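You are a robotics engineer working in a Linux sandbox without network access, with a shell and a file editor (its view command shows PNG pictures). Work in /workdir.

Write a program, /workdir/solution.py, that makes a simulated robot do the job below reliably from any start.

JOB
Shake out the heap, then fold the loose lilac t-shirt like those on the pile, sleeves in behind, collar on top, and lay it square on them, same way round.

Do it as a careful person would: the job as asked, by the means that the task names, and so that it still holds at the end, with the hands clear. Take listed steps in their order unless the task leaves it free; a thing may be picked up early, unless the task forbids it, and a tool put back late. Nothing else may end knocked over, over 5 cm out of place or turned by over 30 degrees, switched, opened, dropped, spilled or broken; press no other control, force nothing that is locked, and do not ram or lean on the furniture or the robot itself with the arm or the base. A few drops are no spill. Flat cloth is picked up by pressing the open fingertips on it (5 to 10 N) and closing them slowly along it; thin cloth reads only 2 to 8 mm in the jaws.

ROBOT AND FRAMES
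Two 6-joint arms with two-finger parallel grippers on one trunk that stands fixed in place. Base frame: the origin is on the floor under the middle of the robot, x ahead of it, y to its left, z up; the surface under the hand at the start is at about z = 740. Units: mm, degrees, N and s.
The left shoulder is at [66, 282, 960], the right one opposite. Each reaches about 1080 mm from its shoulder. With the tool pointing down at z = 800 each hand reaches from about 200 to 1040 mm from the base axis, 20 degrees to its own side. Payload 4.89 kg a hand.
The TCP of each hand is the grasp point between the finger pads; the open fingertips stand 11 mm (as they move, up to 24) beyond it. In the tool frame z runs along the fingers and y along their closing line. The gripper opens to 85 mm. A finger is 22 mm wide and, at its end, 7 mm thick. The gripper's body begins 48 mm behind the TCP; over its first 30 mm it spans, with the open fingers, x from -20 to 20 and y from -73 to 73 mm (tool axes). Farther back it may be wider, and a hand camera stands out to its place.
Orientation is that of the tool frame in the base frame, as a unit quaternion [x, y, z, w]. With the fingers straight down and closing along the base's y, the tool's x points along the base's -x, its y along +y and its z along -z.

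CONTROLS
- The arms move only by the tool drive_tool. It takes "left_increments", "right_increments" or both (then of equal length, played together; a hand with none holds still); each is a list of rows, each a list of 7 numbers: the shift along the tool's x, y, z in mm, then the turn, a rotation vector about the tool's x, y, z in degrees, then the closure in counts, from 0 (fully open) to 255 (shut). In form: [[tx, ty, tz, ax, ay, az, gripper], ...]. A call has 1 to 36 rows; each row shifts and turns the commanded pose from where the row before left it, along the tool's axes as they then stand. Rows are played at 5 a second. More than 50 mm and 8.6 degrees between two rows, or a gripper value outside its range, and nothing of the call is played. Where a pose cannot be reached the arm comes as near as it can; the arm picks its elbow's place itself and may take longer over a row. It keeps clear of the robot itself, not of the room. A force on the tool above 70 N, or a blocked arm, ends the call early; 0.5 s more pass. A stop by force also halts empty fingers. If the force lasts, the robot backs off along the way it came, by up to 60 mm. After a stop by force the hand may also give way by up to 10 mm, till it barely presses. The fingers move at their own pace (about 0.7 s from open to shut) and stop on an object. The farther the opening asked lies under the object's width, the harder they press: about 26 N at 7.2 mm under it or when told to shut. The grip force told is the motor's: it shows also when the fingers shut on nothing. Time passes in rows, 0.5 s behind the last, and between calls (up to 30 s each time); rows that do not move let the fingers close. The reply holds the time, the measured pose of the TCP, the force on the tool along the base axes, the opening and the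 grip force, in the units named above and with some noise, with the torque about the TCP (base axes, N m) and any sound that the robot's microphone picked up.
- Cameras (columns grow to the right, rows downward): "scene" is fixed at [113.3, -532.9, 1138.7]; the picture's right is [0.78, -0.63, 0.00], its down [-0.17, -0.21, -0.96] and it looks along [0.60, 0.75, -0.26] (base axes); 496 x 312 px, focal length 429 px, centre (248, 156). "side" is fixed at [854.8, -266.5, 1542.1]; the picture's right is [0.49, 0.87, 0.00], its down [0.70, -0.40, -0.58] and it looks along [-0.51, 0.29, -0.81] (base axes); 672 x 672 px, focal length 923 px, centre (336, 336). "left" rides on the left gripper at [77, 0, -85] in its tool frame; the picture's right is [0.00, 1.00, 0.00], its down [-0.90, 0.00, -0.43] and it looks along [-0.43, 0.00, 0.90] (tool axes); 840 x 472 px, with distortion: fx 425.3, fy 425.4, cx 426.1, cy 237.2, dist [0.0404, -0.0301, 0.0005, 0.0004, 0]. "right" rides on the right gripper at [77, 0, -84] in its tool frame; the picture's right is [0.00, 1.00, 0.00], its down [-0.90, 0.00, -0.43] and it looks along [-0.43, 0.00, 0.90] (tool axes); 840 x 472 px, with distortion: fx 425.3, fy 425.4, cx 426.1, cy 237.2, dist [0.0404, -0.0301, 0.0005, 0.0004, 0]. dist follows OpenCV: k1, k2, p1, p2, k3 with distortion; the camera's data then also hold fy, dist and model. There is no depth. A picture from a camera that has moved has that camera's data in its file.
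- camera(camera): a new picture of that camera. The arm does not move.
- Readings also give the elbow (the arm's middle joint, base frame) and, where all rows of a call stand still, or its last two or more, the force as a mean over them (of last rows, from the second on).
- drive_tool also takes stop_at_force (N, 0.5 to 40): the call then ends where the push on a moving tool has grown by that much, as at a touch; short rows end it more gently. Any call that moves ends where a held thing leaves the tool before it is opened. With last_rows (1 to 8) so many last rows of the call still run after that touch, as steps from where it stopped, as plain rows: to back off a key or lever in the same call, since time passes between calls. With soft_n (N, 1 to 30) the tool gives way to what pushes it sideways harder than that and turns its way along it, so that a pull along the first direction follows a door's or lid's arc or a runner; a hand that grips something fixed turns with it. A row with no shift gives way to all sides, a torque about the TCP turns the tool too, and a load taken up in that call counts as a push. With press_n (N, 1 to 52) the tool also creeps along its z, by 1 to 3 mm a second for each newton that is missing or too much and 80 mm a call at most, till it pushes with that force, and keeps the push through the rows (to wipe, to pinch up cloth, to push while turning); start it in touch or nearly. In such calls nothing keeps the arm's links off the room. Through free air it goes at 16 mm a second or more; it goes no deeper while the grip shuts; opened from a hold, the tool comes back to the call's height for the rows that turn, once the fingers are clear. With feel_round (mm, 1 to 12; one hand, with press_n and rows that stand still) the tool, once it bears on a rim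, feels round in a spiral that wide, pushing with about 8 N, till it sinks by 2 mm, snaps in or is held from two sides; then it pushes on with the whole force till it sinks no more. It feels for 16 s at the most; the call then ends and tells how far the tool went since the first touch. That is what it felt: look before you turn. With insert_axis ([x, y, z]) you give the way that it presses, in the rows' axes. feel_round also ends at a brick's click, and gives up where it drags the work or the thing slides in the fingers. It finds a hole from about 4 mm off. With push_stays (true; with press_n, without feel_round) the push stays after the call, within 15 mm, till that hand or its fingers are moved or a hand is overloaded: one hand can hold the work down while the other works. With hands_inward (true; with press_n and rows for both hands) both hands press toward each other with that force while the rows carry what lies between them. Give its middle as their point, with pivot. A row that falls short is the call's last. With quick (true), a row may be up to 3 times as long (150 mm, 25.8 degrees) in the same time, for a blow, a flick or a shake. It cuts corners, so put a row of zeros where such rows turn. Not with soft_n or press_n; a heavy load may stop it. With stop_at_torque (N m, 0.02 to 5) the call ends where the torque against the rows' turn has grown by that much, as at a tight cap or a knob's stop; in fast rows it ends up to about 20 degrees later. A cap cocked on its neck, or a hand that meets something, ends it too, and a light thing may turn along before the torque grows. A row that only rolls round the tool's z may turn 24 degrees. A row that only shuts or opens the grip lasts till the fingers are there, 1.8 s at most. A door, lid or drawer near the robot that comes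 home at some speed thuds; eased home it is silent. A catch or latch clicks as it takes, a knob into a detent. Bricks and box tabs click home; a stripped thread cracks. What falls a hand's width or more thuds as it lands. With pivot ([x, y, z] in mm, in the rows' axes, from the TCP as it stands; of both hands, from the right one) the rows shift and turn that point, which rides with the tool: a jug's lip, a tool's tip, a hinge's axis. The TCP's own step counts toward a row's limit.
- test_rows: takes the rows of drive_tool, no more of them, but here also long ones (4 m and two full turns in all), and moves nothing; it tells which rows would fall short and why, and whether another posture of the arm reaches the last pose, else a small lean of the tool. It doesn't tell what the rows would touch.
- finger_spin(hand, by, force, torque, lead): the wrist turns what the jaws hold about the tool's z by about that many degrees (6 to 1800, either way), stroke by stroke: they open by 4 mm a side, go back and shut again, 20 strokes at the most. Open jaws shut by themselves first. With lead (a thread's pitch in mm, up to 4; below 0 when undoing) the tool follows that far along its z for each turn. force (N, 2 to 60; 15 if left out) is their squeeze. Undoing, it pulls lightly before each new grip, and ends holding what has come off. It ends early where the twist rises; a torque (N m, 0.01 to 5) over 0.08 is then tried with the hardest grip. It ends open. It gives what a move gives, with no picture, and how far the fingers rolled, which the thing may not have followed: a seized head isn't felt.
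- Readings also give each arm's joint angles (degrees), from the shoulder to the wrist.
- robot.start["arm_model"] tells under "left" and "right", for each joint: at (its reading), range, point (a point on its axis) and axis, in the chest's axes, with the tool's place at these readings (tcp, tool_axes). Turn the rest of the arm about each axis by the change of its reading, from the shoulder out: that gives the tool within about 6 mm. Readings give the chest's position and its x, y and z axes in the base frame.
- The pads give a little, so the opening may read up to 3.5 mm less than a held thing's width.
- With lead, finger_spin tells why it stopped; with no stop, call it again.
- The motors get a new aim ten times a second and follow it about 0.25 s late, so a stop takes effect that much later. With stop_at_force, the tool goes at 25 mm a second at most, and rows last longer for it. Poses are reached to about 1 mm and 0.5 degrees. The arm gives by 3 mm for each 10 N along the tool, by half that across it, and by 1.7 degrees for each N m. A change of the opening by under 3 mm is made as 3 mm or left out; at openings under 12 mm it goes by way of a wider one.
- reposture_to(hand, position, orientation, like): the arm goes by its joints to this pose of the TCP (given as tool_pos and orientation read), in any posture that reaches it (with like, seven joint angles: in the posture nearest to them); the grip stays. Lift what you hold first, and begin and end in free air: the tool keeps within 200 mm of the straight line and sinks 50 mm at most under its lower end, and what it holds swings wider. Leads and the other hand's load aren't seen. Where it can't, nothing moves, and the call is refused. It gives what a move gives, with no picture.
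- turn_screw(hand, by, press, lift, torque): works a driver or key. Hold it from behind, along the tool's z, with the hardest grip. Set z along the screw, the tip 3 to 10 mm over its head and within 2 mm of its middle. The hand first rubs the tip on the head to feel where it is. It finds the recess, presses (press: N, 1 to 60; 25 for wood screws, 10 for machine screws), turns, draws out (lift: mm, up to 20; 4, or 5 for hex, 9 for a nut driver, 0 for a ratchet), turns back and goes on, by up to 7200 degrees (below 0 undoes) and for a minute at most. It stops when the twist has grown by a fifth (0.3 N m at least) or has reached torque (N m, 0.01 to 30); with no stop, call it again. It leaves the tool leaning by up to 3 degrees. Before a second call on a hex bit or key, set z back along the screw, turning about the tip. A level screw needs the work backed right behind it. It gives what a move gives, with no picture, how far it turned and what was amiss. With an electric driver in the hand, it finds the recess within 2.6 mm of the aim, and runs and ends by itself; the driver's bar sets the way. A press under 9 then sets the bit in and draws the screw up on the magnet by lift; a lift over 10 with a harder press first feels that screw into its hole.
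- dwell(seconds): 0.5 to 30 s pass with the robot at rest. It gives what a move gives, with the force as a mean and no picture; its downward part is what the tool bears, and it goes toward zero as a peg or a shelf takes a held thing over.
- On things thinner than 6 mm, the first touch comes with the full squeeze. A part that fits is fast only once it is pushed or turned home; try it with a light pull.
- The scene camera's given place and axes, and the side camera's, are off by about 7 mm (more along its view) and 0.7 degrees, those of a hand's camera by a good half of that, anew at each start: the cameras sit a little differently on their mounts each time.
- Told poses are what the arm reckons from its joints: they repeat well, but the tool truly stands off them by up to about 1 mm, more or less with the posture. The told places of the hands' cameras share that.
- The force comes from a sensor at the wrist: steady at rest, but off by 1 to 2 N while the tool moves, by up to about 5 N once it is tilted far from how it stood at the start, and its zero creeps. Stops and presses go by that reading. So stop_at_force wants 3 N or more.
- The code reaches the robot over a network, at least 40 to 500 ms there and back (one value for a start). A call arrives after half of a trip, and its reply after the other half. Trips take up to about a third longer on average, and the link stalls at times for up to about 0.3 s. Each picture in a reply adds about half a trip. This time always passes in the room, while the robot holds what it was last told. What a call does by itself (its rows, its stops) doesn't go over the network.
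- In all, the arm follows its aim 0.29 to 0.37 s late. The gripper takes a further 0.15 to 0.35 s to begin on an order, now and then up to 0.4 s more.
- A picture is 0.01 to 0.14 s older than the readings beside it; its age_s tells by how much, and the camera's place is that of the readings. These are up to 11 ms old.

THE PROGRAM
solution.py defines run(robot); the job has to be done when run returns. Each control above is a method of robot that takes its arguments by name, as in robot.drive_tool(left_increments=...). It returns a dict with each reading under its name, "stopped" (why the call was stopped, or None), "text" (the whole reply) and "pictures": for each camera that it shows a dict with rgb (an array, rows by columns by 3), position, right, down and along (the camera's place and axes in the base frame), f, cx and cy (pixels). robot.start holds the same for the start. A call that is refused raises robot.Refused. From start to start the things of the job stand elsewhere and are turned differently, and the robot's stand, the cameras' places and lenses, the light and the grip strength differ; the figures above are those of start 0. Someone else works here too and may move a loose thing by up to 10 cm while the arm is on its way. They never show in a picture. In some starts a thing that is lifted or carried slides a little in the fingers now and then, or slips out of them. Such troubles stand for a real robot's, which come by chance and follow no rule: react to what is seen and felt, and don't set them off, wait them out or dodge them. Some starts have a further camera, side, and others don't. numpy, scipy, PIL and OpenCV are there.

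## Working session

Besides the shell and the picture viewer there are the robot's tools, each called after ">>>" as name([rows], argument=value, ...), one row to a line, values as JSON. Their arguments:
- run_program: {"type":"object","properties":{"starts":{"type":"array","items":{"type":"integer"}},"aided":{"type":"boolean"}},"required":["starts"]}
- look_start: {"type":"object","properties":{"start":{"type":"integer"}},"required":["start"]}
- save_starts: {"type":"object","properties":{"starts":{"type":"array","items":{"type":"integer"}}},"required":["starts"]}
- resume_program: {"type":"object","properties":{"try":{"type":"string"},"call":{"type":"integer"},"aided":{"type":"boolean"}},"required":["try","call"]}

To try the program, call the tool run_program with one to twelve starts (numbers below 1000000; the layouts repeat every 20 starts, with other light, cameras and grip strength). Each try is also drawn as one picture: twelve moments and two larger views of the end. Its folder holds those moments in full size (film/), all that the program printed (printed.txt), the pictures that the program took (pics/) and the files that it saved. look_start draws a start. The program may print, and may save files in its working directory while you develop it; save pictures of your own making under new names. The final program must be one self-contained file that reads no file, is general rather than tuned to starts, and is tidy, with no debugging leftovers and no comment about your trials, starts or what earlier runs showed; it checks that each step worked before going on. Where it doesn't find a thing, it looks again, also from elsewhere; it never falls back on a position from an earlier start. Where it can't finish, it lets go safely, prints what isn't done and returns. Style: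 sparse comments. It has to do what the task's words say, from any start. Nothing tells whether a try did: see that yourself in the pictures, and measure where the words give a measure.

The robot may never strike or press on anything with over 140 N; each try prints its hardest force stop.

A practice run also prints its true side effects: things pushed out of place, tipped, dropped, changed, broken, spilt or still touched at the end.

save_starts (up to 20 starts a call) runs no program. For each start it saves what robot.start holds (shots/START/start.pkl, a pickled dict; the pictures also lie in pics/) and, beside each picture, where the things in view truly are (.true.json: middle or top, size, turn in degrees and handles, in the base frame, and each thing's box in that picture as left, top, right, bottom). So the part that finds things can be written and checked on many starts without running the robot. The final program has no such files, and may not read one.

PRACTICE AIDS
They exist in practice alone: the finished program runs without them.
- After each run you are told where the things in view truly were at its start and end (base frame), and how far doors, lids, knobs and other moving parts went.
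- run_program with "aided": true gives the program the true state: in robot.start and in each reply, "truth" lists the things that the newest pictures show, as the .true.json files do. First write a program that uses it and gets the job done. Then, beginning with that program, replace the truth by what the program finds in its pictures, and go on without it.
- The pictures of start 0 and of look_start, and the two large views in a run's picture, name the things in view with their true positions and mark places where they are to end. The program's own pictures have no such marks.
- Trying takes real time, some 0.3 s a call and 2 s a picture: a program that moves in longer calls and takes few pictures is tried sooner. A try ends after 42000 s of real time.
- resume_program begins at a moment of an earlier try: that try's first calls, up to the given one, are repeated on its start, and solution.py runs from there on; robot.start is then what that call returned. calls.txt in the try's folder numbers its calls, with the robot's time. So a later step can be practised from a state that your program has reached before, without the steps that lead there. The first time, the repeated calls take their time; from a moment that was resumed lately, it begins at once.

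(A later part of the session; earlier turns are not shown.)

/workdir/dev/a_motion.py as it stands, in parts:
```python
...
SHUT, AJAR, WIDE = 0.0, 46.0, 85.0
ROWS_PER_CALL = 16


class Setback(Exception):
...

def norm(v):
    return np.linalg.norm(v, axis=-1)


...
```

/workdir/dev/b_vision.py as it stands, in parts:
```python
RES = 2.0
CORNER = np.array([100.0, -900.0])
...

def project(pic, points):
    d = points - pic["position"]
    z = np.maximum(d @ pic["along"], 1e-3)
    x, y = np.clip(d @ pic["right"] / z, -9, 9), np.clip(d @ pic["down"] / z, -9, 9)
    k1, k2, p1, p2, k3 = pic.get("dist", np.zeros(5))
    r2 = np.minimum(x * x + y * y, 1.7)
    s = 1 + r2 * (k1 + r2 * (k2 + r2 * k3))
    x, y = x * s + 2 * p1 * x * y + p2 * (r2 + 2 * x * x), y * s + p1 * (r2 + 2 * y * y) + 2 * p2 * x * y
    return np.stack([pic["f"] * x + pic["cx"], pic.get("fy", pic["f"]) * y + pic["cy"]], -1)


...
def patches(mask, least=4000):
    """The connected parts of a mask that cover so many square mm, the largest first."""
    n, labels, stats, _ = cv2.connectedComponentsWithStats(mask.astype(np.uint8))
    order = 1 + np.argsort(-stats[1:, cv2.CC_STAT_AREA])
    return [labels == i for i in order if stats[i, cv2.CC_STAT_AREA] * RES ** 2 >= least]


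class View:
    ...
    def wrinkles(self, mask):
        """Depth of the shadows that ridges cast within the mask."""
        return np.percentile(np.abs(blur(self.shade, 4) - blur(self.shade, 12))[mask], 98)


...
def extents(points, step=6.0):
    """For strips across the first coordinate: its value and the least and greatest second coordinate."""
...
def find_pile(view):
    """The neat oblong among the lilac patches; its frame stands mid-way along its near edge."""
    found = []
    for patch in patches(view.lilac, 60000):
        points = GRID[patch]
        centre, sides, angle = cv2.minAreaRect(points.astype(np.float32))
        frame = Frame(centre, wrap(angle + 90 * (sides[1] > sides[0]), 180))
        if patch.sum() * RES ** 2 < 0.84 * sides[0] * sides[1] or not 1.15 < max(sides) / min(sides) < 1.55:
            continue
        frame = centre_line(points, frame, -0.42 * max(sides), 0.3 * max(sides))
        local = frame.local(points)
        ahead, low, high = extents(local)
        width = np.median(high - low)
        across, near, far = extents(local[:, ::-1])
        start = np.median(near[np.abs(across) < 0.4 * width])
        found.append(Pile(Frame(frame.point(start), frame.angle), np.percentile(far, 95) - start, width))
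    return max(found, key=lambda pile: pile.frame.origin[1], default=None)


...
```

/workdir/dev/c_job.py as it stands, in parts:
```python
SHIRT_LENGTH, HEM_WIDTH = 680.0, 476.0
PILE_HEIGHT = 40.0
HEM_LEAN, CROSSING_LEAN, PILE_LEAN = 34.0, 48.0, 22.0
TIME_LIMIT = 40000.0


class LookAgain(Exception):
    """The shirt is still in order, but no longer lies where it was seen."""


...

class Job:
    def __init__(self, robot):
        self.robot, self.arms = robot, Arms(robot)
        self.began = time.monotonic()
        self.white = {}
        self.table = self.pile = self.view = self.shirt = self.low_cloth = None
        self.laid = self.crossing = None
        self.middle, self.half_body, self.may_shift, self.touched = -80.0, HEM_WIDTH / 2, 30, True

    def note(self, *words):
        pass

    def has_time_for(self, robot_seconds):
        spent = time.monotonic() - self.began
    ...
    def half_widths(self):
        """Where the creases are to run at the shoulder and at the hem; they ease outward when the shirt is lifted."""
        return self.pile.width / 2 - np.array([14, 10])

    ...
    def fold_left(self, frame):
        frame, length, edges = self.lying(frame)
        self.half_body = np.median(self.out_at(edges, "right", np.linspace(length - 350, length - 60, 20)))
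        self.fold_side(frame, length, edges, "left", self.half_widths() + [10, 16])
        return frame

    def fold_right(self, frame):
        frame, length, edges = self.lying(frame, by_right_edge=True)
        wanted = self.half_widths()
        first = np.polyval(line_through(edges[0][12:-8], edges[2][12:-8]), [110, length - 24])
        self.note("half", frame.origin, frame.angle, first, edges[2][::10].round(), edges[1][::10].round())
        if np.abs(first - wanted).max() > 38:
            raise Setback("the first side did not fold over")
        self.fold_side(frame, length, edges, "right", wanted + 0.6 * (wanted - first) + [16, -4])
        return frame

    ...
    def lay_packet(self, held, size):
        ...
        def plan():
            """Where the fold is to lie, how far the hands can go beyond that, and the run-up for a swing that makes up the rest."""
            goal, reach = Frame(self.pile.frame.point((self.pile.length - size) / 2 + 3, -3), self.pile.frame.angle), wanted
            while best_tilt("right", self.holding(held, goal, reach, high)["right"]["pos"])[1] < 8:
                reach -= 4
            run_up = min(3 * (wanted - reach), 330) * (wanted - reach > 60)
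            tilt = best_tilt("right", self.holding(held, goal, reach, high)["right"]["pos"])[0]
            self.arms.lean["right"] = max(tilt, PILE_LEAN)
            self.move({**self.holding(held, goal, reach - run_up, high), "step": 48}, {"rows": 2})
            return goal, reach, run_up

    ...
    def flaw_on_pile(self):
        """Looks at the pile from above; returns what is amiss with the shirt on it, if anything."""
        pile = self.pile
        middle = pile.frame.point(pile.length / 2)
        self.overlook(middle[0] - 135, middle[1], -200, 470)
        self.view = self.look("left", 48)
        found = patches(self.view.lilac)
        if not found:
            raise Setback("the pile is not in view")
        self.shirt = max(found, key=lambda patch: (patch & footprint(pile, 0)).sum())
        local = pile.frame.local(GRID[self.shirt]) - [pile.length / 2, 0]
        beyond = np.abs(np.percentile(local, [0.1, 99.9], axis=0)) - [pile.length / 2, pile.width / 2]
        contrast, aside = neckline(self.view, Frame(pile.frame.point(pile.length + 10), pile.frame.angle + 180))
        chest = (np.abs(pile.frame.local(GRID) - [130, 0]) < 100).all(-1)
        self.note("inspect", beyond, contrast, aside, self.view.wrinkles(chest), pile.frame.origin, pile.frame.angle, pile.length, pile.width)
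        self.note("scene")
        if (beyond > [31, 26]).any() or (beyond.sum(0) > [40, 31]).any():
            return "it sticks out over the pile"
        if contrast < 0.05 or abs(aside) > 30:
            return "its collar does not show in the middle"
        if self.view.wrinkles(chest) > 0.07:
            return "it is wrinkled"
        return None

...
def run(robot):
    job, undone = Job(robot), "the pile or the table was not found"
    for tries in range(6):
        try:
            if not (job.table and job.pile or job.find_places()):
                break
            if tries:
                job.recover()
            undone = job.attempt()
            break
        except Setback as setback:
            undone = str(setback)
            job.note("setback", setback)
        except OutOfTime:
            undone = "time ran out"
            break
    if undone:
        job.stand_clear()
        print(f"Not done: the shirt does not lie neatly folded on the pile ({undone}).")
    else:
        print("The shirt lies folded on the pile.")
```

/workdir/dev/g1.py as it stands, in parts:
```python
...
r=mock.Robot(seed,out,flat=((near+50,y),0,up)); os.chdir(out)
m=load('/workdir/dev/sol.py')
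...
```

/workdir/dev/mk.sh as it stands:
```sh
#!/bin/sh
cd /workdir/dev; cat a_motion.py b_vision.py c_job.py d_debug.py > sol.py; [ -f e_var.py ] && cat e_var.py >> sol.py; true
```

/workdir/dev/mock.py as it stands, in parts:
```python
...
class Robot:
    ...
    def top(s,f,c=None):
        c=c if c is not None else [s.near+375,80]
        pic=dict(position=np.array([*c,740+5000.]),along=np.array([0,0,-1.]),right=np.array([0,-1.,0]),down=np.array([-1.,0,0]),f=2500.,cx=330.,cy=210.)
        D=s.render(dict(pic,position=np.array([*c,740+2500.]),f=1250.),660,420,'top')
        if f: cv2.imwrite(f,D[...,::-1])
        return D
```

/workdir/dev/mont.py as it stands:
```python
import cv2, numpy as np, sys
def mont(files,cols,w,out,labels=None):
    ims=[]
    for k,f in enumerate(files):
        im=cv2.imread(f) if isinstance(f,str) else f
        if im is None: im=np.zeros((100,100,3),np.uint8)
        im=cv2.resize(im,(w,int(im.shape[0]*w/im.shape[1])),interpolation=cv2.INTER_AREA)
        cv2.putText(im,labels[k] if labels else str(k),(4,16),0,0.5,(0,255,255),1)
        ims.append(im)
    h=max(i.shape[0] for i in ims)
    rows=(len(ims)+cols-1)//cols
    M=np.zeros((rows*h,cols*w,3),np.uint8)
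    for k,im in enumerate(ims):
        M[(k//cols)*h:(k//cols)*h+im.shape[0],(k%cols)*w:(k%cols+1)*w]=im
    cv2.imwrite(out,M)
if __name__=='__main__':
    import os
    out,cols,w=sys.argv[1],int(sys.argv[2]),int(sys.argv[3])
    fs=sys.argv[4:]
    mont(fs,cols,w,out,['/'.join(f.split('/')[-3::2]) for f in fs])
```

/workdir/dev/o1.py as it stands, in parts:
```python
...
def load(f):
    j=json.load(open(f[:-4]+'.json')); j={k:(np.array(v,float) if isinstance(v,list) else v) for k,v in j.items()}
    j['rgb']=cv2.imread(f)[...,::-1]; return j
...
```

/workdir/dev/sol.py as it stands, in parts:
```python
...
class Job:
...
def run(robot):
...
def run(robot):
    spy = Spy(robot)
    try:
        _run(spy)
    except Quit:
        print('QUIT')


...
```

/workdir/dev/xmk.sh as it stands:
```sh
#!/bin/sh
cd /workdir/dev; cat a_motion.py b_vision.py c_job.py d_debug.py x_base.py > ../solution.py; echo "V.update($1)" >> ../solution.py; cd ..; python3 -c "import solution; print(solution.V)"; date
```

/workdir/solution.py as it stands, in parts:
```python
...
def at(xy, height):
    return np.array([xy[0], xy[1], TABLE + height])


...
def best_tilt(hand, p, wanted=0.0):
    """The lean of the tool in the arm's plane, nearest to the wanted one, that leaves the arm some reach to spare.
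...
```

View /workdir/dev/m.png

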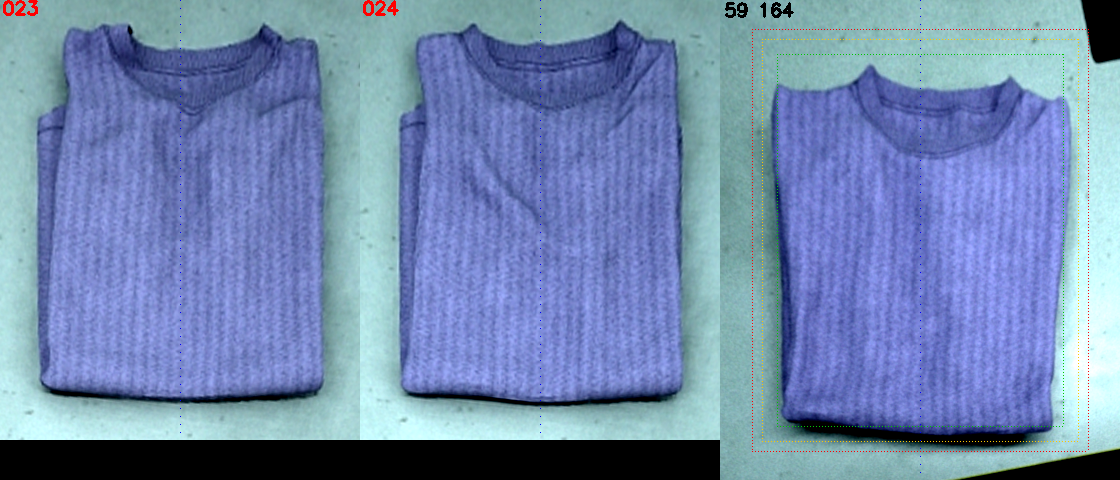

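```bash
cd /workdir/dev; python3 - <<'EOF'
s=open('c_job.py').read()
s=s.replace('self.half_widths() + [10, 16])','self.half_widths() + [4, 16])').replace('0.6 * (wanted - first) + [16, -4])','0.6 * (wanted - first) + [20, -4])')
s=s.replace('(self.pile.length - size) / 2 + 3, -3)','(self.pile.length - size) / 2 + 10, -3)')
open('c_job.py','w').write(s)
EOF
cat fin4.py; cat g1.py; python3 fin4.py ../runs/020_start{22,35,38,46,47} ../runs/021_start{41,44,49,50,76} ../runs/024_start59
python3 - <<'EOF'
import sys; sys.path.insert(0,'/workdir')
from solution import *
for h,p in (('left',(900,-50,26)),('left',(930,-50,26)),('left',(930,-90,26)),('left',(840,-50,85)),('right',(930,-260,26)),('right',(930,-100,26)),('right',(300,-260,200)),('right',(300,-300,200)),('left',(300,100,200)),('left',(900,-50,430)),('right',(900,-100,430))):
    print(h,p,best_tilt(h,at(p,p[2])))
EOF
```

```text
from fin import *
def neck2(view, frame):
    turn = np.radians(np.linspace(-62, 62, 42))
    shade = blur(view.shade, 1.5)
    shifts = np.stack(np.meshgrid(np.arange(-36, 37, 3), np.arange(-44, 45, 4)), -1).reshape(-1, 1, 2)
    best = (-np.inf,)
    for half_width in (70, 80, 90):
        for lean in (-12, 0, 12):
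            axes = Frame(frame.origin, frame.angle + lean).axes
            rings = [sample(shade, frame.origin + (shifts + np.stack(
                [10 + (88 + d) * np.cos(turn), (half_width + d) * np.sin(turn)], -1)) @ axes)
                for d in (-15, -10, -5, 6, 11, 16)]
            step = (np.mean(rings[3:], 0) - np.mean(rings[:3], 0)).reshape(-1, 7, 6).mean(-1)
            sc=np.sort(step, axis=1)[:, 1]; i=sc.argmax()
            best = max(best, (sc[i], *frame.local(frame.origin+(shifts[i,0]+[60,0])@axes).round(), half_width, lean))
    return best
for d in sys.argv[1:]:
    txt=open(d+'/printed.txt').read()
    m=re.findall(r'inspect .*\] \[([-\d. ]+)\] ([-\d.e]+) (\d+) (\d+)',txt)[-1]
    pile=Pile(Frame(np.array(m[0].split(),float),float(m[1])),float(m[2]),float(m[3]))
    for f,h in ((sorted(glob.glob(d+'/pics/*_left.png'))[-1],52),(sorted(glob.glob(d+'/pics/*_left.png'))[3],34)):
        v=View(load(f),h)
        loc=pile.frame.local(GRID); inner=(np.abs(loc-[130,0])<[100,105]).all(-1)
        det=blur(v.shade,4)-blur(v.shade,12)
        print(d[-7:],f[-12:],np.round(neck2(v,Frame(pile.frame.point(pile.length+10),pile.frame.angle+180)),3),'wr',np.percentile(np.abs(det[inner]),[90,98,99.8]).round(3))
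import sys, os, time
sys.path.insert(0,'/workdir/dev')
import mock, numpy as np
from go import load
seed=int(sys.argv[1]); up=int(sys.argv[2])
out=f'/tmp/mock/'+os.environ.get('O','a'); t=time.time()
near=mock.NEAR[seed%20]
pc,pa=mock.pile_of(seed%20); y=min(-60,pc[1]-200-352); print('pile',pc,np.degrees(pa),y)
r=mock.Robot(seed,out,flat=((near+50,y),0,up)); os.chdir(out)
m=load('/workdir/dev/sol.py')
init=m.Job.__init__
def ini(self,robot):
    init(self,robot); self.middle=y
m.Job.__init__=ini
for a in sys.argv[3:]:
    k,v=a.split('='); setattr(m.Job,k,eval(v))
nt=m.Job.note; tops=[]
def note(self,*w):
    if w[0] in ('survey','inspect'): tops.append(r.top(None)[:,90:] if w[0]=='survey' else r.top(None)[:,:570])
    if w[0] not in ('pressed','pinched','taut','corners','survey'): nt(self,*w)
    if w[0]==os.environ.get('F'): r.fine=2
    if w[0]=='setback' and not os.environ.get('GO'): raise m.Quit()
m.Job.note=note
m.run(r)
if os.environ.get('F'): r.sheet('/workdir/dev/m_%s.png'%os.environ['O'])
import cv2; cv2.imwrite('tops.png',np.hstack([cv2.resize(t,None,fx=.55,fy=.55,interpolation=cv2.INTER_AREA) for t in tops[1:]])[...,::-1]); r.top('end.png'); print('END',seed,'sim',round(r.t),'awake',round(r.awake),'real',round(time.time()-t),'warnings',len(r.warn))
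start22 158_left.png [  0.106  70.     10.     80.    -12.   ] wr [0.041 0.07  0.109]
start22 021_left.png [ 0.113 69.     7.    90.    12.   ] wr [0.544 0.891 0.918]
start35 158_left.png [ 0.102 74.    12.    80.    12.   ] wr [0.024 0.038 0.056]
start35 020_left.png [1.1e-02 7.1e+01 5.6e+01 7.0e+01 1.2e+01] wr [0.567 0.893 0.919]
start38 159_left.png [ 0.12 62.   42.   90.   12.  ] wr [0.03  0.046 0.066]
start38 019_left.png [ 0.136 65.    10.    80.    12.   ] wr [0.522 0.839 0.865]
start46 161_left.png [ 0.111 62.    25.    90.    12.   ] wr [0.025 0.04  0.053]
start46 020_left.png [ 0.14 72.    7.   80.   12.  ] wr [0.43  0.801 0.83 ]
start47 157_left.png [ 0.119 53.    24.    80.    12.   ] wr [0.022 0.032 0.045]
start47 019_left.png [  0.  33. -38.  90.  12.] wr [0.523 0.833 0.857]
left (900, -50, 26) (np.float64(18.0), np.float64(36.663220532897526))
left (930, -50, 26) (np.float64(25.0), np.float64(36.38406748219916))
left (930, -90, 26) (np.float64(31.0), np.float64(36.08464831839865))
left (840, -50, 85) (np.float64(7.5), np.float64(37.44128813279781))
right (930, -260, 26) (np.float64(0.5), np.float64(37.627171447416686))
right (930, -100, 26) (np.float64(10.0), np.float64(38.775019931928796))
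right (300, -260, 200) (np.float64(0.0), np.float64(45.04069426117462))
right (300, -300, 200) (np.float64(-0.5), np.float64(24.74555200809067))
left (300, 100, 200) (np.float64(0.0), np.float64(165.36330871217035))
left (900, -50, 430) (np.float64(43.0), np.float64(37.761428452599375))
right (900, -100, 430) (np.float64(30.0), np.float64(38.34328160225368))Traceback (most recent call last):
  File "/workdir/dev/fin4.py", line 19, in <module>
    m=re.findall(r'inspect .*\] \[([-\d. ]+)\] ([-\d.e]+) (\d+) (\d+)',txt)[-1]
      ~~~~~~~~~~~~~~~~~~~~~~~~~~~~~~~~~~~~~~~~~~~~~~~~~~~~~~~~~~~~~~~~~~~~~^^^^
IndexError: list index out of range
```

```bash
cd /workdir/dev; python3 - <<'EOF'
s=open('c_job.py').read()
s=s.replace('self.view.wrinkles(chest) > 0.07:','self.view.wrinkles(chest) > 0.058:').replace('abs(aside) > 30:','abs(aside) > 34:')
s=s.replace('''            job.note("setback", setback)
''','''            job.note("setback", setback)
            print(f"Setback: {undone}.")
''')
open('c_job.py','w').write(s)
EOF
cat > tidy.py <<'EOF'
import re, sys
src="".join(open(f'/workdir/dev/{n}').read().strip("\n")+"\n\n\n" for n in ('a_motion.py','b_vision.py','c_job.py')).rstrip("\n")+"\n"
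src=src.replace("    def note(self, *words):\n        pass\n\n","")
src=re.sub(r'(?m)^ *(self|job)\.note\(.*\)\n','',src)
# gather the constants at the top
blocks=[]
for start,end in (("RES = 2.0","def project("),("SHIRT_LENGTH, HEM_WIDTH","class LookAgain")):
    a,b=src.index(start),src.index(end); blocks.append(src[a:b].strip("\n")); src=src[:a]+src[b:]
a,b=src.index("class LookAgain"),src.index("class Job:"); exc=src[a:b]; src=src[:a]+src[b:]
src=src.replace("ROWS_PER_CALL = 16\n","ROWS_PER_CALL = 16\n\n"+blocks[1]+"\n\n"+blocks[0]+"\n")
src=src.replace("def norm(v):",exc+"def norm(v):")
if len(sys.argv)>1: src=src.replace("TIME_LIMIT = 40000.0","TIME_LIMIT = %s.0"%sys.argv[1])
assert 'note' not in src
open('/workdir/dev/final.py','w').write(src)
EOF
python3 tidy.py 24000; sed -n 1,60p final.py; wc final.py; awk 'length>140' final.py | wc -l; python3 - <<'EOF'
import ast
t=ast.parse(open('/workdir/dev/final.py').read())
for f in ast.walk(t):
    if isinstance(f,ast.FunctionDef):
        st={n.id for n in ast.walk(f) if isinstance(n,ast.Name) and isinstance(n.ctx,ast.Store)}|{a.arg for a in f.args.args}
        ld={n.id for n in ast.walk(f) if isinstance(n,ast.Name) and isinstance(n.ctx,ast.Load)}
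        u=st-ld-{'_','self'}
        if u: print(f.name,u)
src=open('/workdir/dev/final.py').read()
import re
for n in re.findall(r'def (\w+)',src)+re.findall(r'(?m)^([A-Z_]+)',src):
    if len(re.findall(r'\b'+n+r'\b',src))<2 and len(n)>1: print('unused',n)
EOF
```

```text
"""Shakes out a heaped t-shirt, folds it like those on the pile and lays it on them."""
import time
from collections import namedtuple

import cv2
import numpy as np
from scipy.spatial.transform import Rotation as Rot

HANDS = ("left", "right")
SIDE = {"left": 1, "right": -1}
TABLE = 740.0
DOWN = Rot.from_quat([0, 1, 0, 0])
FINGERTIP = np.array([0, 0, 24.0])
SHUT, AJAR, WIDE = 0.0, 46.0, 85.0
ROWS_PER_CALL = 16

SHIRT_LENGTH, HEM_WIDTH = 680.0, 476.0
PILE_HEIGHT = 40.0
HEM_LEAN, CROSSING_LEAN, PILE_LEAN = 34.0, 48.0, 22.0
TIME_LIMIT = 24000.0

RES = 2.0
CORNER = np.array([100.0, -900.0])
GRID = np.stack(np.meshgrid(np.arange(CORNER[0], 1250, RES), np.arange(CORNER[1], 900, RES), indexing="ij"), -1)
LILAC = np.array([0.10, 0.24])  # log(R/G) and log(B/G) of the cloth, less those of the table
RIB_PERIOD = 12.9

Table = namedtuple("Table", "near far right")
Pile = namedtuple("Pile", "frame length width")
Corner = namedtuple("Corner", "tip inward angle")


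class Setback(Exception):
    """A step did not work; the shirt has to be taken up afresh."""


class LookAgain(Exception):
    """The shirt is still in order, but no longer lies where it was seen."""


class OutOfTime(Exception):
    pass


def norm(v):
    return np.linalg.norm(v, axis=-1)


def unit(v):
    return np.asarray(v, float) / max(norm(v), 1e-9)


def heading(v):
    return np.degrees(np.arctan2(v[1], v[0]))


def toward(angle):
    return np.array([np.cos(np.radians(angle)), np.sin(np.radians(angle))])


 1074  6681 53364 final.py
0
patches {'n'}
find_pile {'ahead'}
```

```bash
cd /workdir/dev; python3 - <<'EOF'
s=open('b_vision.py').read()
s=s.replace("n, labels, stats, _ =","_, labels, stats, _ =").replace("        ahead, low, high = extents(local)\n        width","        _, low, high = extents(local)\n        width")
open('b_vision.py','w').write(s)
g=open('g1.py').read()
a,b=g.index("nt=m.Job.note"),g.index("m.run(r)")
g=g[:a].replace("dev/sol.py","dev/final.py")+"m.TIME_LIMIT=1\nm.Job.has_time_for=lambda self,s: s<100\nm.run(r)\nr.top('end.png'); print('END',seed,'sim',round(r.t),'real',round(time.time()-t),'warnings',r.warn[:5])\n"
open('g2.py','w').write(g)
EOF
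echo "CAP, REAL_CAP = 9999, 99999" > e_var.py; ./mk.sh; python3 tidy.py 24000
(O=a timeout 560 python3 g1.py 10 1 > /tmp/a.log 2>&1 &) ; O=b timeout 560 python3 g2.py 16 1 > /tmp/b.log 2>&1; sleep 20; cut -c1-220 /tmp/a.log | tail -22; tail -8 /tmp/b.log | cut -c1-400
```

```text
29 t43 r43 closing | l [907. 96. 752.] gap 14.0 grip 0 F [-1.5 -0.3 4. ] r [383. 125. 747.] gap 14.0 grip 0 F [-0.8 -1.6 4.1]
36 t53 r51 half [ 270. -103.7] 4.13e-16 [101. 128.2] [ 67. 97. 101. 105. 109. 113. 115. 119. 121. 121. 123. 113.] [ -95. -209. -279. -295. -259. -233. -233. -233. -233. -233. -233. -235.]
38 t56 r51 shift right [ 0. -2.]
41 t62 r52 closing | l [ 381. -364. 747.] gap 14.0 grip 0 F [-0.2 2.2 4. ] r [ 902. -323. 749.] gap 14.0 grip 0 F [-1.7 1.7 4.5]
48 t70 r57 strip left 290 2.45 [ 91. 113. 116. 119. 121. 122. 120. 121. 121. 122. 122. 109.] [ -64. -119. -121. -120. -120. -121. -121. -120. -121. -121. -122. -124.]
48 t70 r57 strip left 290 2.45 [ 91. 113. 116. 119. 121. 122. 120. 121. 121. 122. 122. 109.] [ -64. -119. -121. -120. -120. -121. -121. -120. -121. -121. -122. -124.]
50 t73 r58 shift left [-2. -4.]
51 t73 r58 shift right [-2. 4.]
54 t78 r59 closing | l [282. -61. 749.] gap 14.0 grip 0 F [ 0.3 -0.3 5.6] r [ 306. -236. 750.] gap 14.0 grip 0 F [0.6 0.3 6.8]
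59 t84 r66 across {l:[17.3 86.5] r:[ 31.4 -89.5]} [ 269.4 -148.7] 3.48 656 571 551 632 [117 120] 0.214 | l [ 537. -38. 1077.] gap 3.2 grip 26 F [ 0.3 -2.7 -0.4] r [ 549. -229. 1063.] gap 3.2 grip 26 F [-0.5 2.8 -0.5]
65 t93 r72 packet 357 0.0698 [ 74. 133. 135. 143. 145. 143. 139. 135. 128. 121. 98.] [ -68. -138. -140. -144. -144. -142. -138. -136. -128. -120. 75.] [41. 6. 4. -0. -1. -3. -3. 0. 6. 10.]
67 t95 r72 shift left [ 2. -4.]
68 t95 r73 shift right [0. 2.]
71 t101 r75 closing | l [581. -46. 752.] gap 14.0 grip 0 F [-0.6 -0.5 6.9] r [ 590. -217. 754.] gap 14.0 grip 0 F [-0.3 0.5 6.8]
77 t110 r81 closing | l [594. -51. 752.] gap 14.0 grip 0 F [ 0.5 -0.4 6.4] r [ 603. -210. 750.] gap 14.0 grip 0 F [0.5 0.9 6.4]
81 t118 r95 hanging {l:[34.8 77.2] r:[ 34.8 -82.1]} 357 0 0 [-4. 0.] | l [ 775. 415. 1157.] gap 3.2 grip 26 F [-0.4 -2.1 -0.5] r [ 771. 255. 1158.] gap 3.2 grip 26 F [ 1.7 4.1 -0.8]
83 t121 r99 scene
85 t123 r103 landed | l [372. 425. 796.] gap 3.2 grip 26 F [-0.2 -1.6 -0.1] r [368. 266. 796.] gap 3.2 grip 26 F [ 0.6 1.8 -0.7]
89 t128 r105 inspect [[ 1.6 9.2] [-7.2 0.8]] 0.0694 -12 0.0409 [330.2 351.7] -1.45 347 272 | truth [[499, 395, 801], [488, 299, 787], [490, 371, 786], [538, 378, 786]] neck [659.0, 361.0, 793.0] open 0 top 829.5503372539
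89 t128 r105 scene
The shirt lies folded on the pile.
END 10 sim 129 awake 62 real 106 warnings 0
pile [711. 471.] 8.0 -81.0
Not done: the shirt does not lie neatly folded on the pile (it is wrinkled).
END 16 sim 127 real 101 warnings []
```

```bash
cd /workdir; cp dev/final.py solution.py; cp dev/c_job.py dev/c_job_025.py; cp dev/final.py dev/final_025.py; python3 -c "import solution"
```

```text
(no output)
```

>>> run_program(starts=[101,110,116,107,103,112], aided=false)

```text
start 101: the program ran to its end; ended at 923 s after 364 calls; force stops 1, the hardest at 70 N; side effects: none; picture: runs/025_start101/film.png
truly, at the start (base frame, mm): lilac t-shirt middle [500.0, 52.0, 784.0], its own corners (two of the hem, then the upper outer ends) [[406.0, 44.0, 744.0], [510.0, 71.0, 742.0], [419.0, -73.0, 752.0], [431.0, 112.0, 741.0]], the middle of its top edge [609.0, 21.0, 745.0], 12% lying open; folded lilac t-shirt middle [536.0, 338.0, 769.0], turned -83.0 degrees; folded lilac t-shirt middle [550.0, 351.0, 749.0], turned -86.0 degrees
truly, at the end (base frame, mm): lilac t-shirt middle [555.0, 291.0, 792.0], its own corners (two of the hem, then the upper outer ends) [[788.0, 292.0, 742.0], [639.0, 227.0, 795.0], [670.0, 216.0, 785.0], [408.0, 476.0, 755.0]], the middle of its top edge [709.0, 362.0, 805.0], 28% lying open
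Setback: it is wrinkled.
Not done: the shirt does not lie neatly folded on the pile (it sticks out over the pile).

start 110: the program ran to its end; ended at 275 s after 124 calls; force stops 0; side effects: none; picture: runs/025_start110/film.png
truly, at the start (base frame, mm): lilac t-shirt middle [500.0, 53.0, 784.0], its own corners (two of the hem, then the upper outer ends) [[406.0, 45.0, 744.0], [510.0, 71.0, 742.0], [419.0, -73.0, 752.0], [431.0, 112.0, 741.0]], the middle of its top edge [609.0, 21.0, 745.0], 12% lying open; folded lilac t-shirt middle [511.0, 352.0, 769.0], turned -92.0 degrees
truly, at the end (base frame, mm): lilac t-shirt middle [492.0, 356.0, 792.0], its own corners (two of the hem, then the upper outer ends) [[617.0, 422.0, 786.0], [594.0, 318.0, 784.0], [599.0, 259.0, 791.0], [562.0, 441.0, 796.0]], the middle of its top edge [683.0, 366.0, 781.0], 30% lying open
The shirt lies folded on the pile.

start 116: the program ran to its end; ended at 265 s after 126 calls; force stops 0; side effects: none; picture: runs/025_start116/film.png
truly, at the start (base frame, mm): lilac t-shirt middle [666.0, 57.0, 784.0], its own corners (two of the hem, then the upper outer ends) [[760.0, 65.0, 744.0], [656.0, 39.0, 742.0], [747.0, 183.0, 752.0], [735.0, -2.0, 741.0]], the middle of its top edge [557.0, 89.0, 745.0], 12% lying open; folded lilac t-shirt middle [711.0, 471.0, 769.0], turned -82.0 degrees; folded lilac t-shirt middle [725.0, 486.0, 749.0], turned -84.0 degrees
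truly, at the end (base frame, mm): lilac t-shirt middle [691.0, 467.0, 793.0], its own corners (two of the hem, then the upper outer ends) [[797.0, 576.0, 789.0], [786.0, 408.0, 798.0], [801.0, 450.0, 786.0], [766.0, 543.0, 790.0]], the middle of its top edge [874.0, 493.0, 781.0], 30% lying open
The shirt lies folded on the pile.

start 107: the program ran to its end; ended at 962 s after 430 calls; force stops 0; side effects: none; picture: runs/025_start107/film.png
truly, at the start (base frame, mm): lilac t-shirt middle [566.0, 57.0, 784.0], its own corners (two of the hem, then the upper outer ends) [[660.0, 65.0, 744.0], [556.0, 39.0, 742.0], [647.0, 183.0, 752.0], [635.0, -2.0, 741.0]], the middle of its top edge [457.0, 89.0, 745.0], 12% lying open; folded lilac t-shirt middle [581.0, 535.0, 769.0], turned -88.0 degrees; folded lilac t-shirt middle [597.0, 542.0, 749.0], turned -90.0 degrees
truly, at the end (base frame, mm): lilac t-shirt middle [632.0, -16.0, 747.0], its own corners (two of the hem, then the upper outer ends) [[990.0, 46.0, 764.0], [988.0, -48.0, 760.0], [445.0, 20.0, 759.0], [428.0, 39.0, 765.0]], the middle of its top edge [333.0, -9.0, 744.0], 51% lying open
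Setback: it sticks out over the pile.
Not done: the shirt does not lie neatly folded on the pile (time ran out).

start 103: the program ran to its end; ended at 293 s after 145 calls; force stops 0; side effects: none; picture: runs/025_start103/film.png
truly, at the start (base frame, mm): lilac t-shirt middle [500.0, 52.0, 784.0], its own corners (two of the hem, then the upper outer ends) [[406.0, 44.0, 744.0], [510.0, 71.0, 742.0], [419.0, -73.0, 752.0], [431.0, 112.0, 741.0]], the middle of its top edge [609.0, 21.0, 745.0], 12% lying open; folded lilac t-shirt middle [579.0, 478.0, 769.0], turned -111.0 degrees; folded lilac t-shirt middle [592.0, 486.0, 749.0], turned -113.0 degrees
truly, at the end (base frame, mm): lilac t-shirt middle [572.0, 479.0, 793.0], its own corners (two of the hem, then the upper outer ends) [[713.0, 494.0, 786.0], [674.0, 409.0, 786.0], [639.0, 374.0, 798.0], [689.0, 525.0, 798.0]], the middle of its top edge [742.0, 410.0, 781.0], 29% lying open
The shirt lies folded on the pile.

start 112: the program ran to its end; ended at 289 s after 126 calls; force stops 0; side effects: none; picture: runs/025_start112/film.png
truly, at the start (base frame, mm): lilac t-shirt middle [566.0, 58.0, 784.0], its own corners (two of the hem, then the upper outer ends) [[660.0, 66.0, 744.0], [556.0, 39.0, 742.0], [646.0, 183.0, 752.0], [635.0, -2.0, 741.0]], the middle of its top edge [457.0, 89.0, 745.0], 12% lying open; folded lilac t-shirt middle [651.0, 387.0, 769.0], turned -89.0 degrees; folded lilac t-shirt middle [669.0, 392.0, 749.0], turned -92.0 degrees
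truly, at the end (base frame, mm): lilac t-shirt middle [639.0, 398.0, 793.0], its own corners (two of the hem, then the upper outer ends) [[758.0, 448.0, 800.0], [742.0, 381.0, 788.0], [742.0, 320.0, 788.0], [697.0, 499.0, 788.0]], the middle of its top edge [826.0, 401.0, 781.0], 29% lying open
The shirt lies folded on the pile.
```

```bash
cd /workdir/dev; cp -r ../runs/025_start* ../keep/ 2>/dev/null; python3 fin.py ../runs/025_start{110,116,103,112,101,107}
```

```text
(no output)
```

View /workdir/dev/m.png

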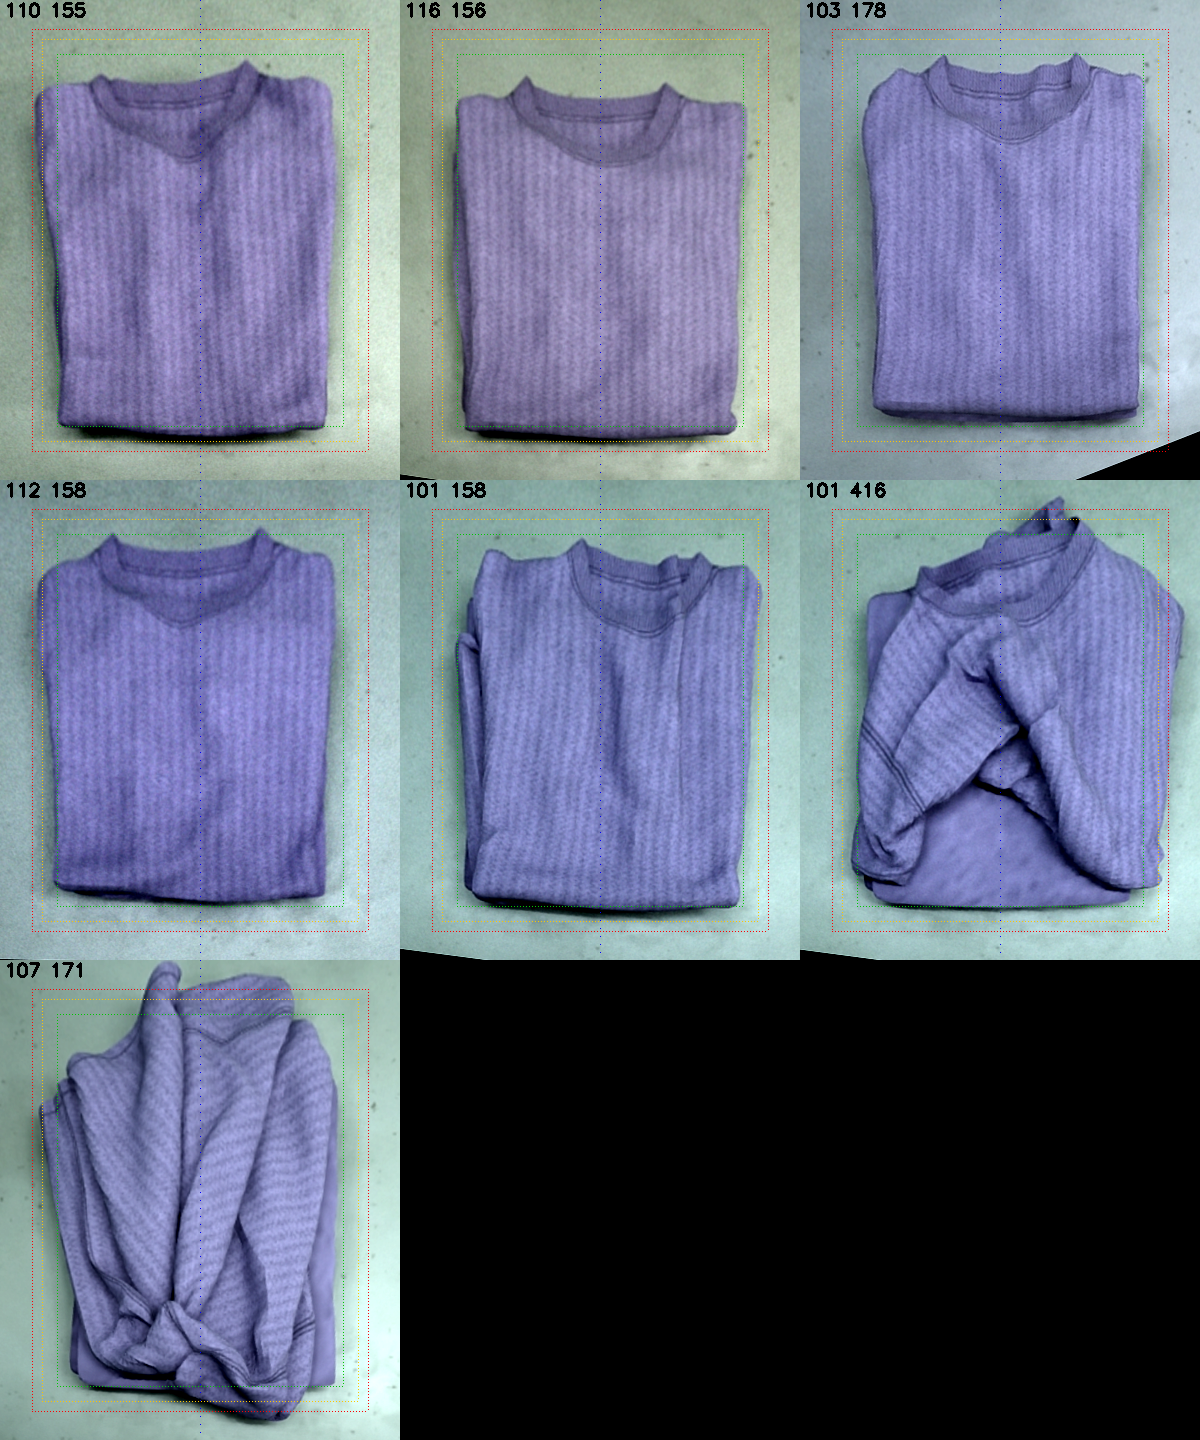

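```bash
cd /workdir/dev; ls ../runs/025_start107/pics/*.png | wc -l; python3 - <<'EOF'
import glob
from mont import mont
fs=[f for f in sorted(glob.glob('../runs/025_start107/pics/*.png')) if 85<int(f.split('/')[-1][:3])<175]
print(len(fs))
mont(fs,5,380,'m.png',[f.split('/')[-1] for f in fs])
EOF
awk '{printf "%s:%s%s ", $1,$2,($4=="camera"?"c":"")}' ../runs/025_start107/calls.txt | cut -c1-1800
```

```text
89
21
1:2.6 2:2.8c 3:3.2c 4:5.6 5:5.8c 6:6.2c 7:8.9 8:11.4 9:12.9 10:16.3 11:18.0 12:22.3 13:27.5 14:32.3 15:32.5c 16:35.6 17:37.1 18:38.7 19:40.7 20:46.4 21:51.0 22:52.4 23:53.8 24:56.9 25:59.5 26:63.2 27:64.7 28:68.8 29:68.9c 30:69.3c 31:72.3 32:72.5c 33:72.8c 34:75.7 35:77.2 36:83.0 37:88.7 38:92.1 39:93.4 40:94.8 41:96.2 42:99.1 43:101.5 44:105.2 45:107.3 46:111.2 47:111.3c 48:111.7c 49:114.9 50:115.0c 51:115.4c 52:118.1 53:119.6 54:121.3 55:127.1 56:130.9 57:132.3 58:133.6 59:134.9 60:136.3 61:139.2 62:142.6 63:146.7 64:147.8 65:150.0 66:154.0 67:154.2c 68:154.6c 69:159.2 70:159.4c 71:161.2 72:162.8 73:164.7 74:170.5 75:173.2 76:175.2 77:176.3 78:180.7 79:180.8c 80:181.2c 81:185.5 82:185.6c 83:188.4 84:189.9 85:191.7 86:197.4 87:200.6 88:202.1 89:203.3 90:207.3 91:207.4c 92:207.9c 93:211.2 94:211.4c 95:213.2 96:214.8 97:216.5 98:218.3 99:221.2 100:222.8 101:226.6 102:226.7c 103:227.2c 104:229.9 105:230.1c 106:230.5c 107:233.2 108:234.8 109:237.6 110:243.3 111:244.7 112:246.4 113:248.3 114:248.5c 115:248.9c 116:252.4 117:253.9 118:255.1 119:258.8 120:258.9c 121:259.4c 122:262.3 123:262.4c 124:262.9c 125:264.7 126:266.3 127:268.9 128:270.6 129:274.1 130:278.2 131:279.6 132:279.8c 133:282.4 134:284.9 135:286.9 136:289.2 137:292.3 138:292.5c 139:294.7 140:296.2 141:297.8 142:299.8 143:301.7 144:303.7 145:306.1 146:307.4 147:311.8 148:316.6 149:318.7 150:321.6 151:326.2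 152:326.3c 153:326.7c 154:329.1 155:331.5 156:333.1 157:335.0 158:337.6 159:343.3 160:346.6 161:351.1 162:355.0 163:355.2c 164:357.4 165:358.8 166:359.8 167:361.6 168:363.2 169:364.7 170:366.7 171:368.4 172:370.4 173:373.7 174:378.0 175:382.8 176:383.0c 177:384.8 178:386.4 179:387.9 180:390.1 181:395.9 182:399.7 183:401.1 184:402.4 185:405.4 186:408.0 187:411.7 188:414.1 189:417.8 190:417.9c 191:418.4c 192:422
```

View /workdir/dev/m.png

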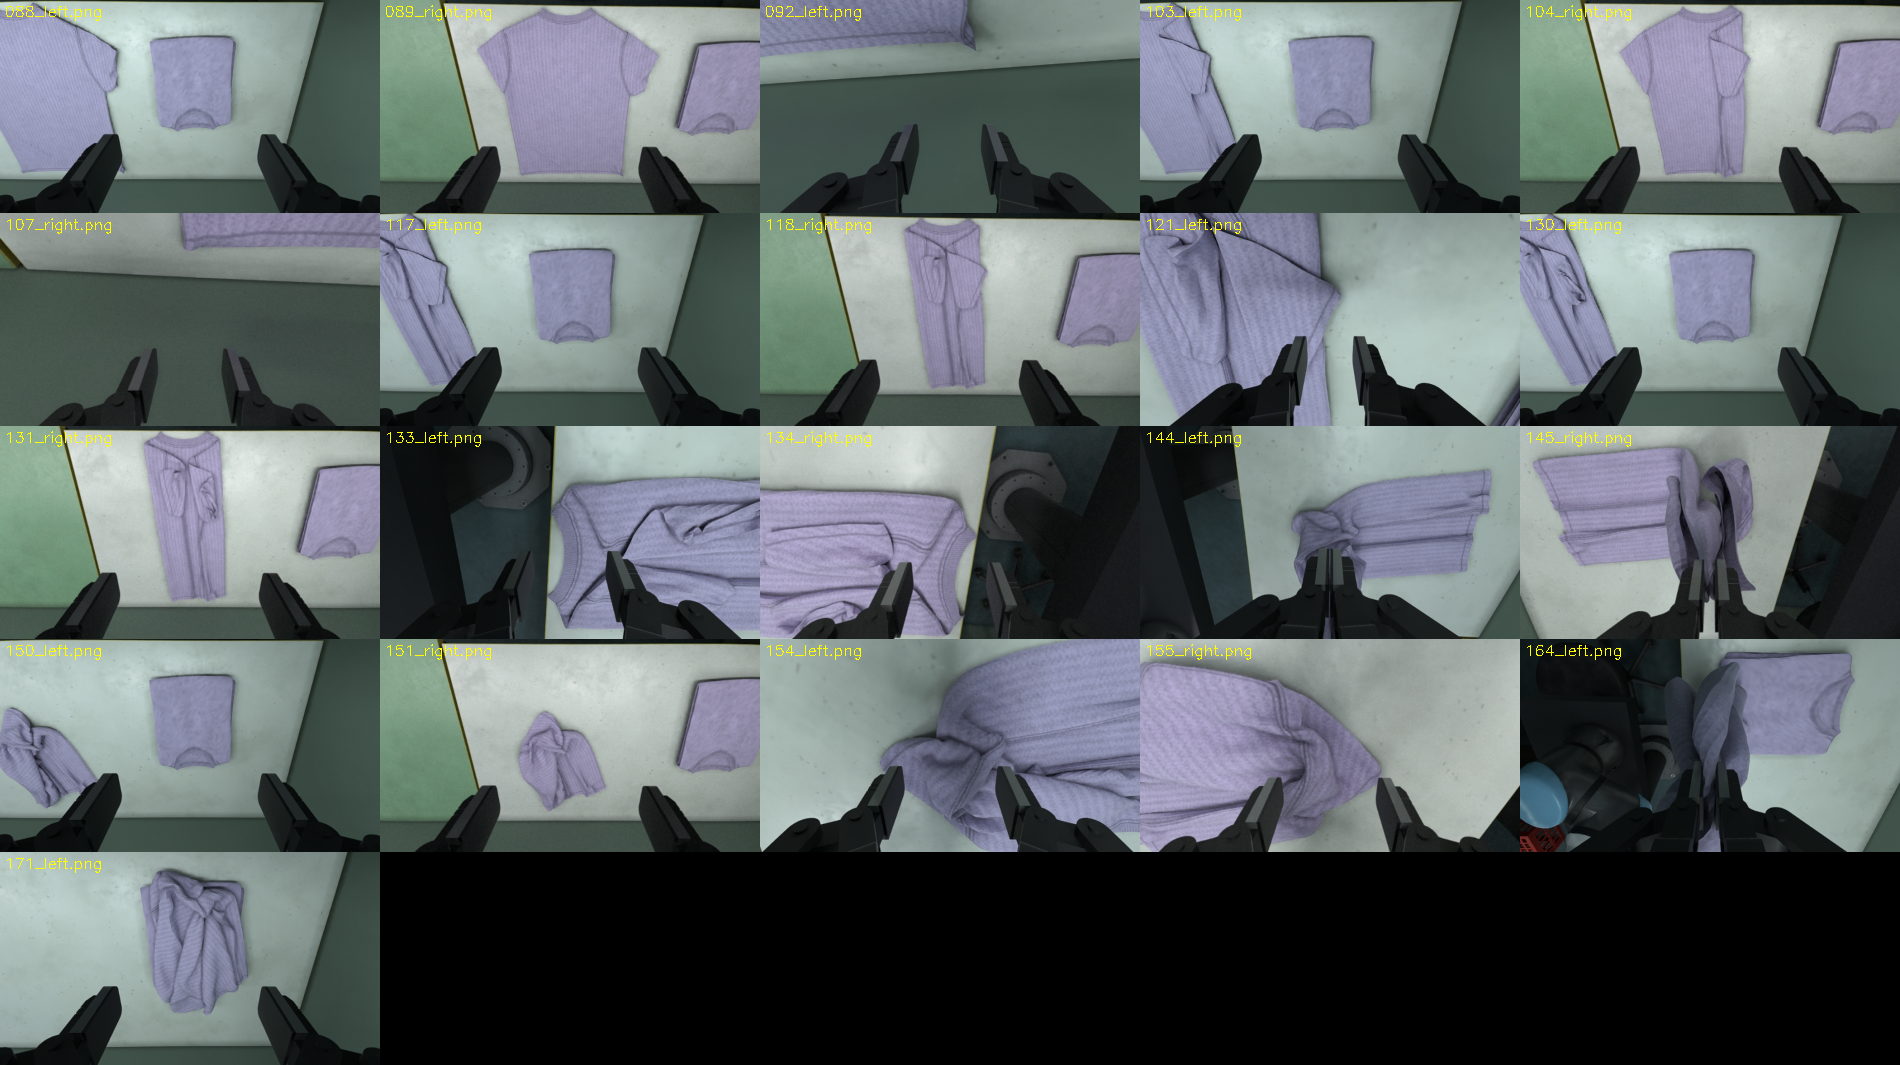

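```bash
cd /workdir/runs/025_start107/pics; python3 /workdir/dev/mont.py /workdir/dev/m.png 2 840 131_right.png 118_right.png 133_left.png 134_right.png 144_left.png 145_right.png; ls | sed -n 1,400p | grep -E '^1[34]'; cd /workdir/dev; python3 - <<'EOF'
from o1 import *
for n in ('133_left','134_right','144_left','145_right'):
    p=load(f'../runs/025_start107/pics/{n}.png'); print(n,p['position'].round(),p['right'].round(2),p['along'].round(2))
EOF
```

```text
130_left.json
130_left.png
131_right.json
131_right.png
133_left.json
133_left.png
134_right.json
134_right.png
144_left.json
144_left.png
145_right.json
145_right.png
133_left [318. 118. 982.] [ 1.    0.09 -0.  ] [ 0.03 -0.43 -0.9 ]
134_right [ 347. -230.  981.] [-1.   -0.09  0.  ] [-0.04  0.43 -0.9 ]
144_left [ 498.  147. 1181.] [1.   0.08 0.  ] [ 0.04 -0.43 -0.9 ]
145_right [ 528. -214. 1177.] [-1.   -0.08 -0.  ] [-0.04  0.43 -0.9 ]
```

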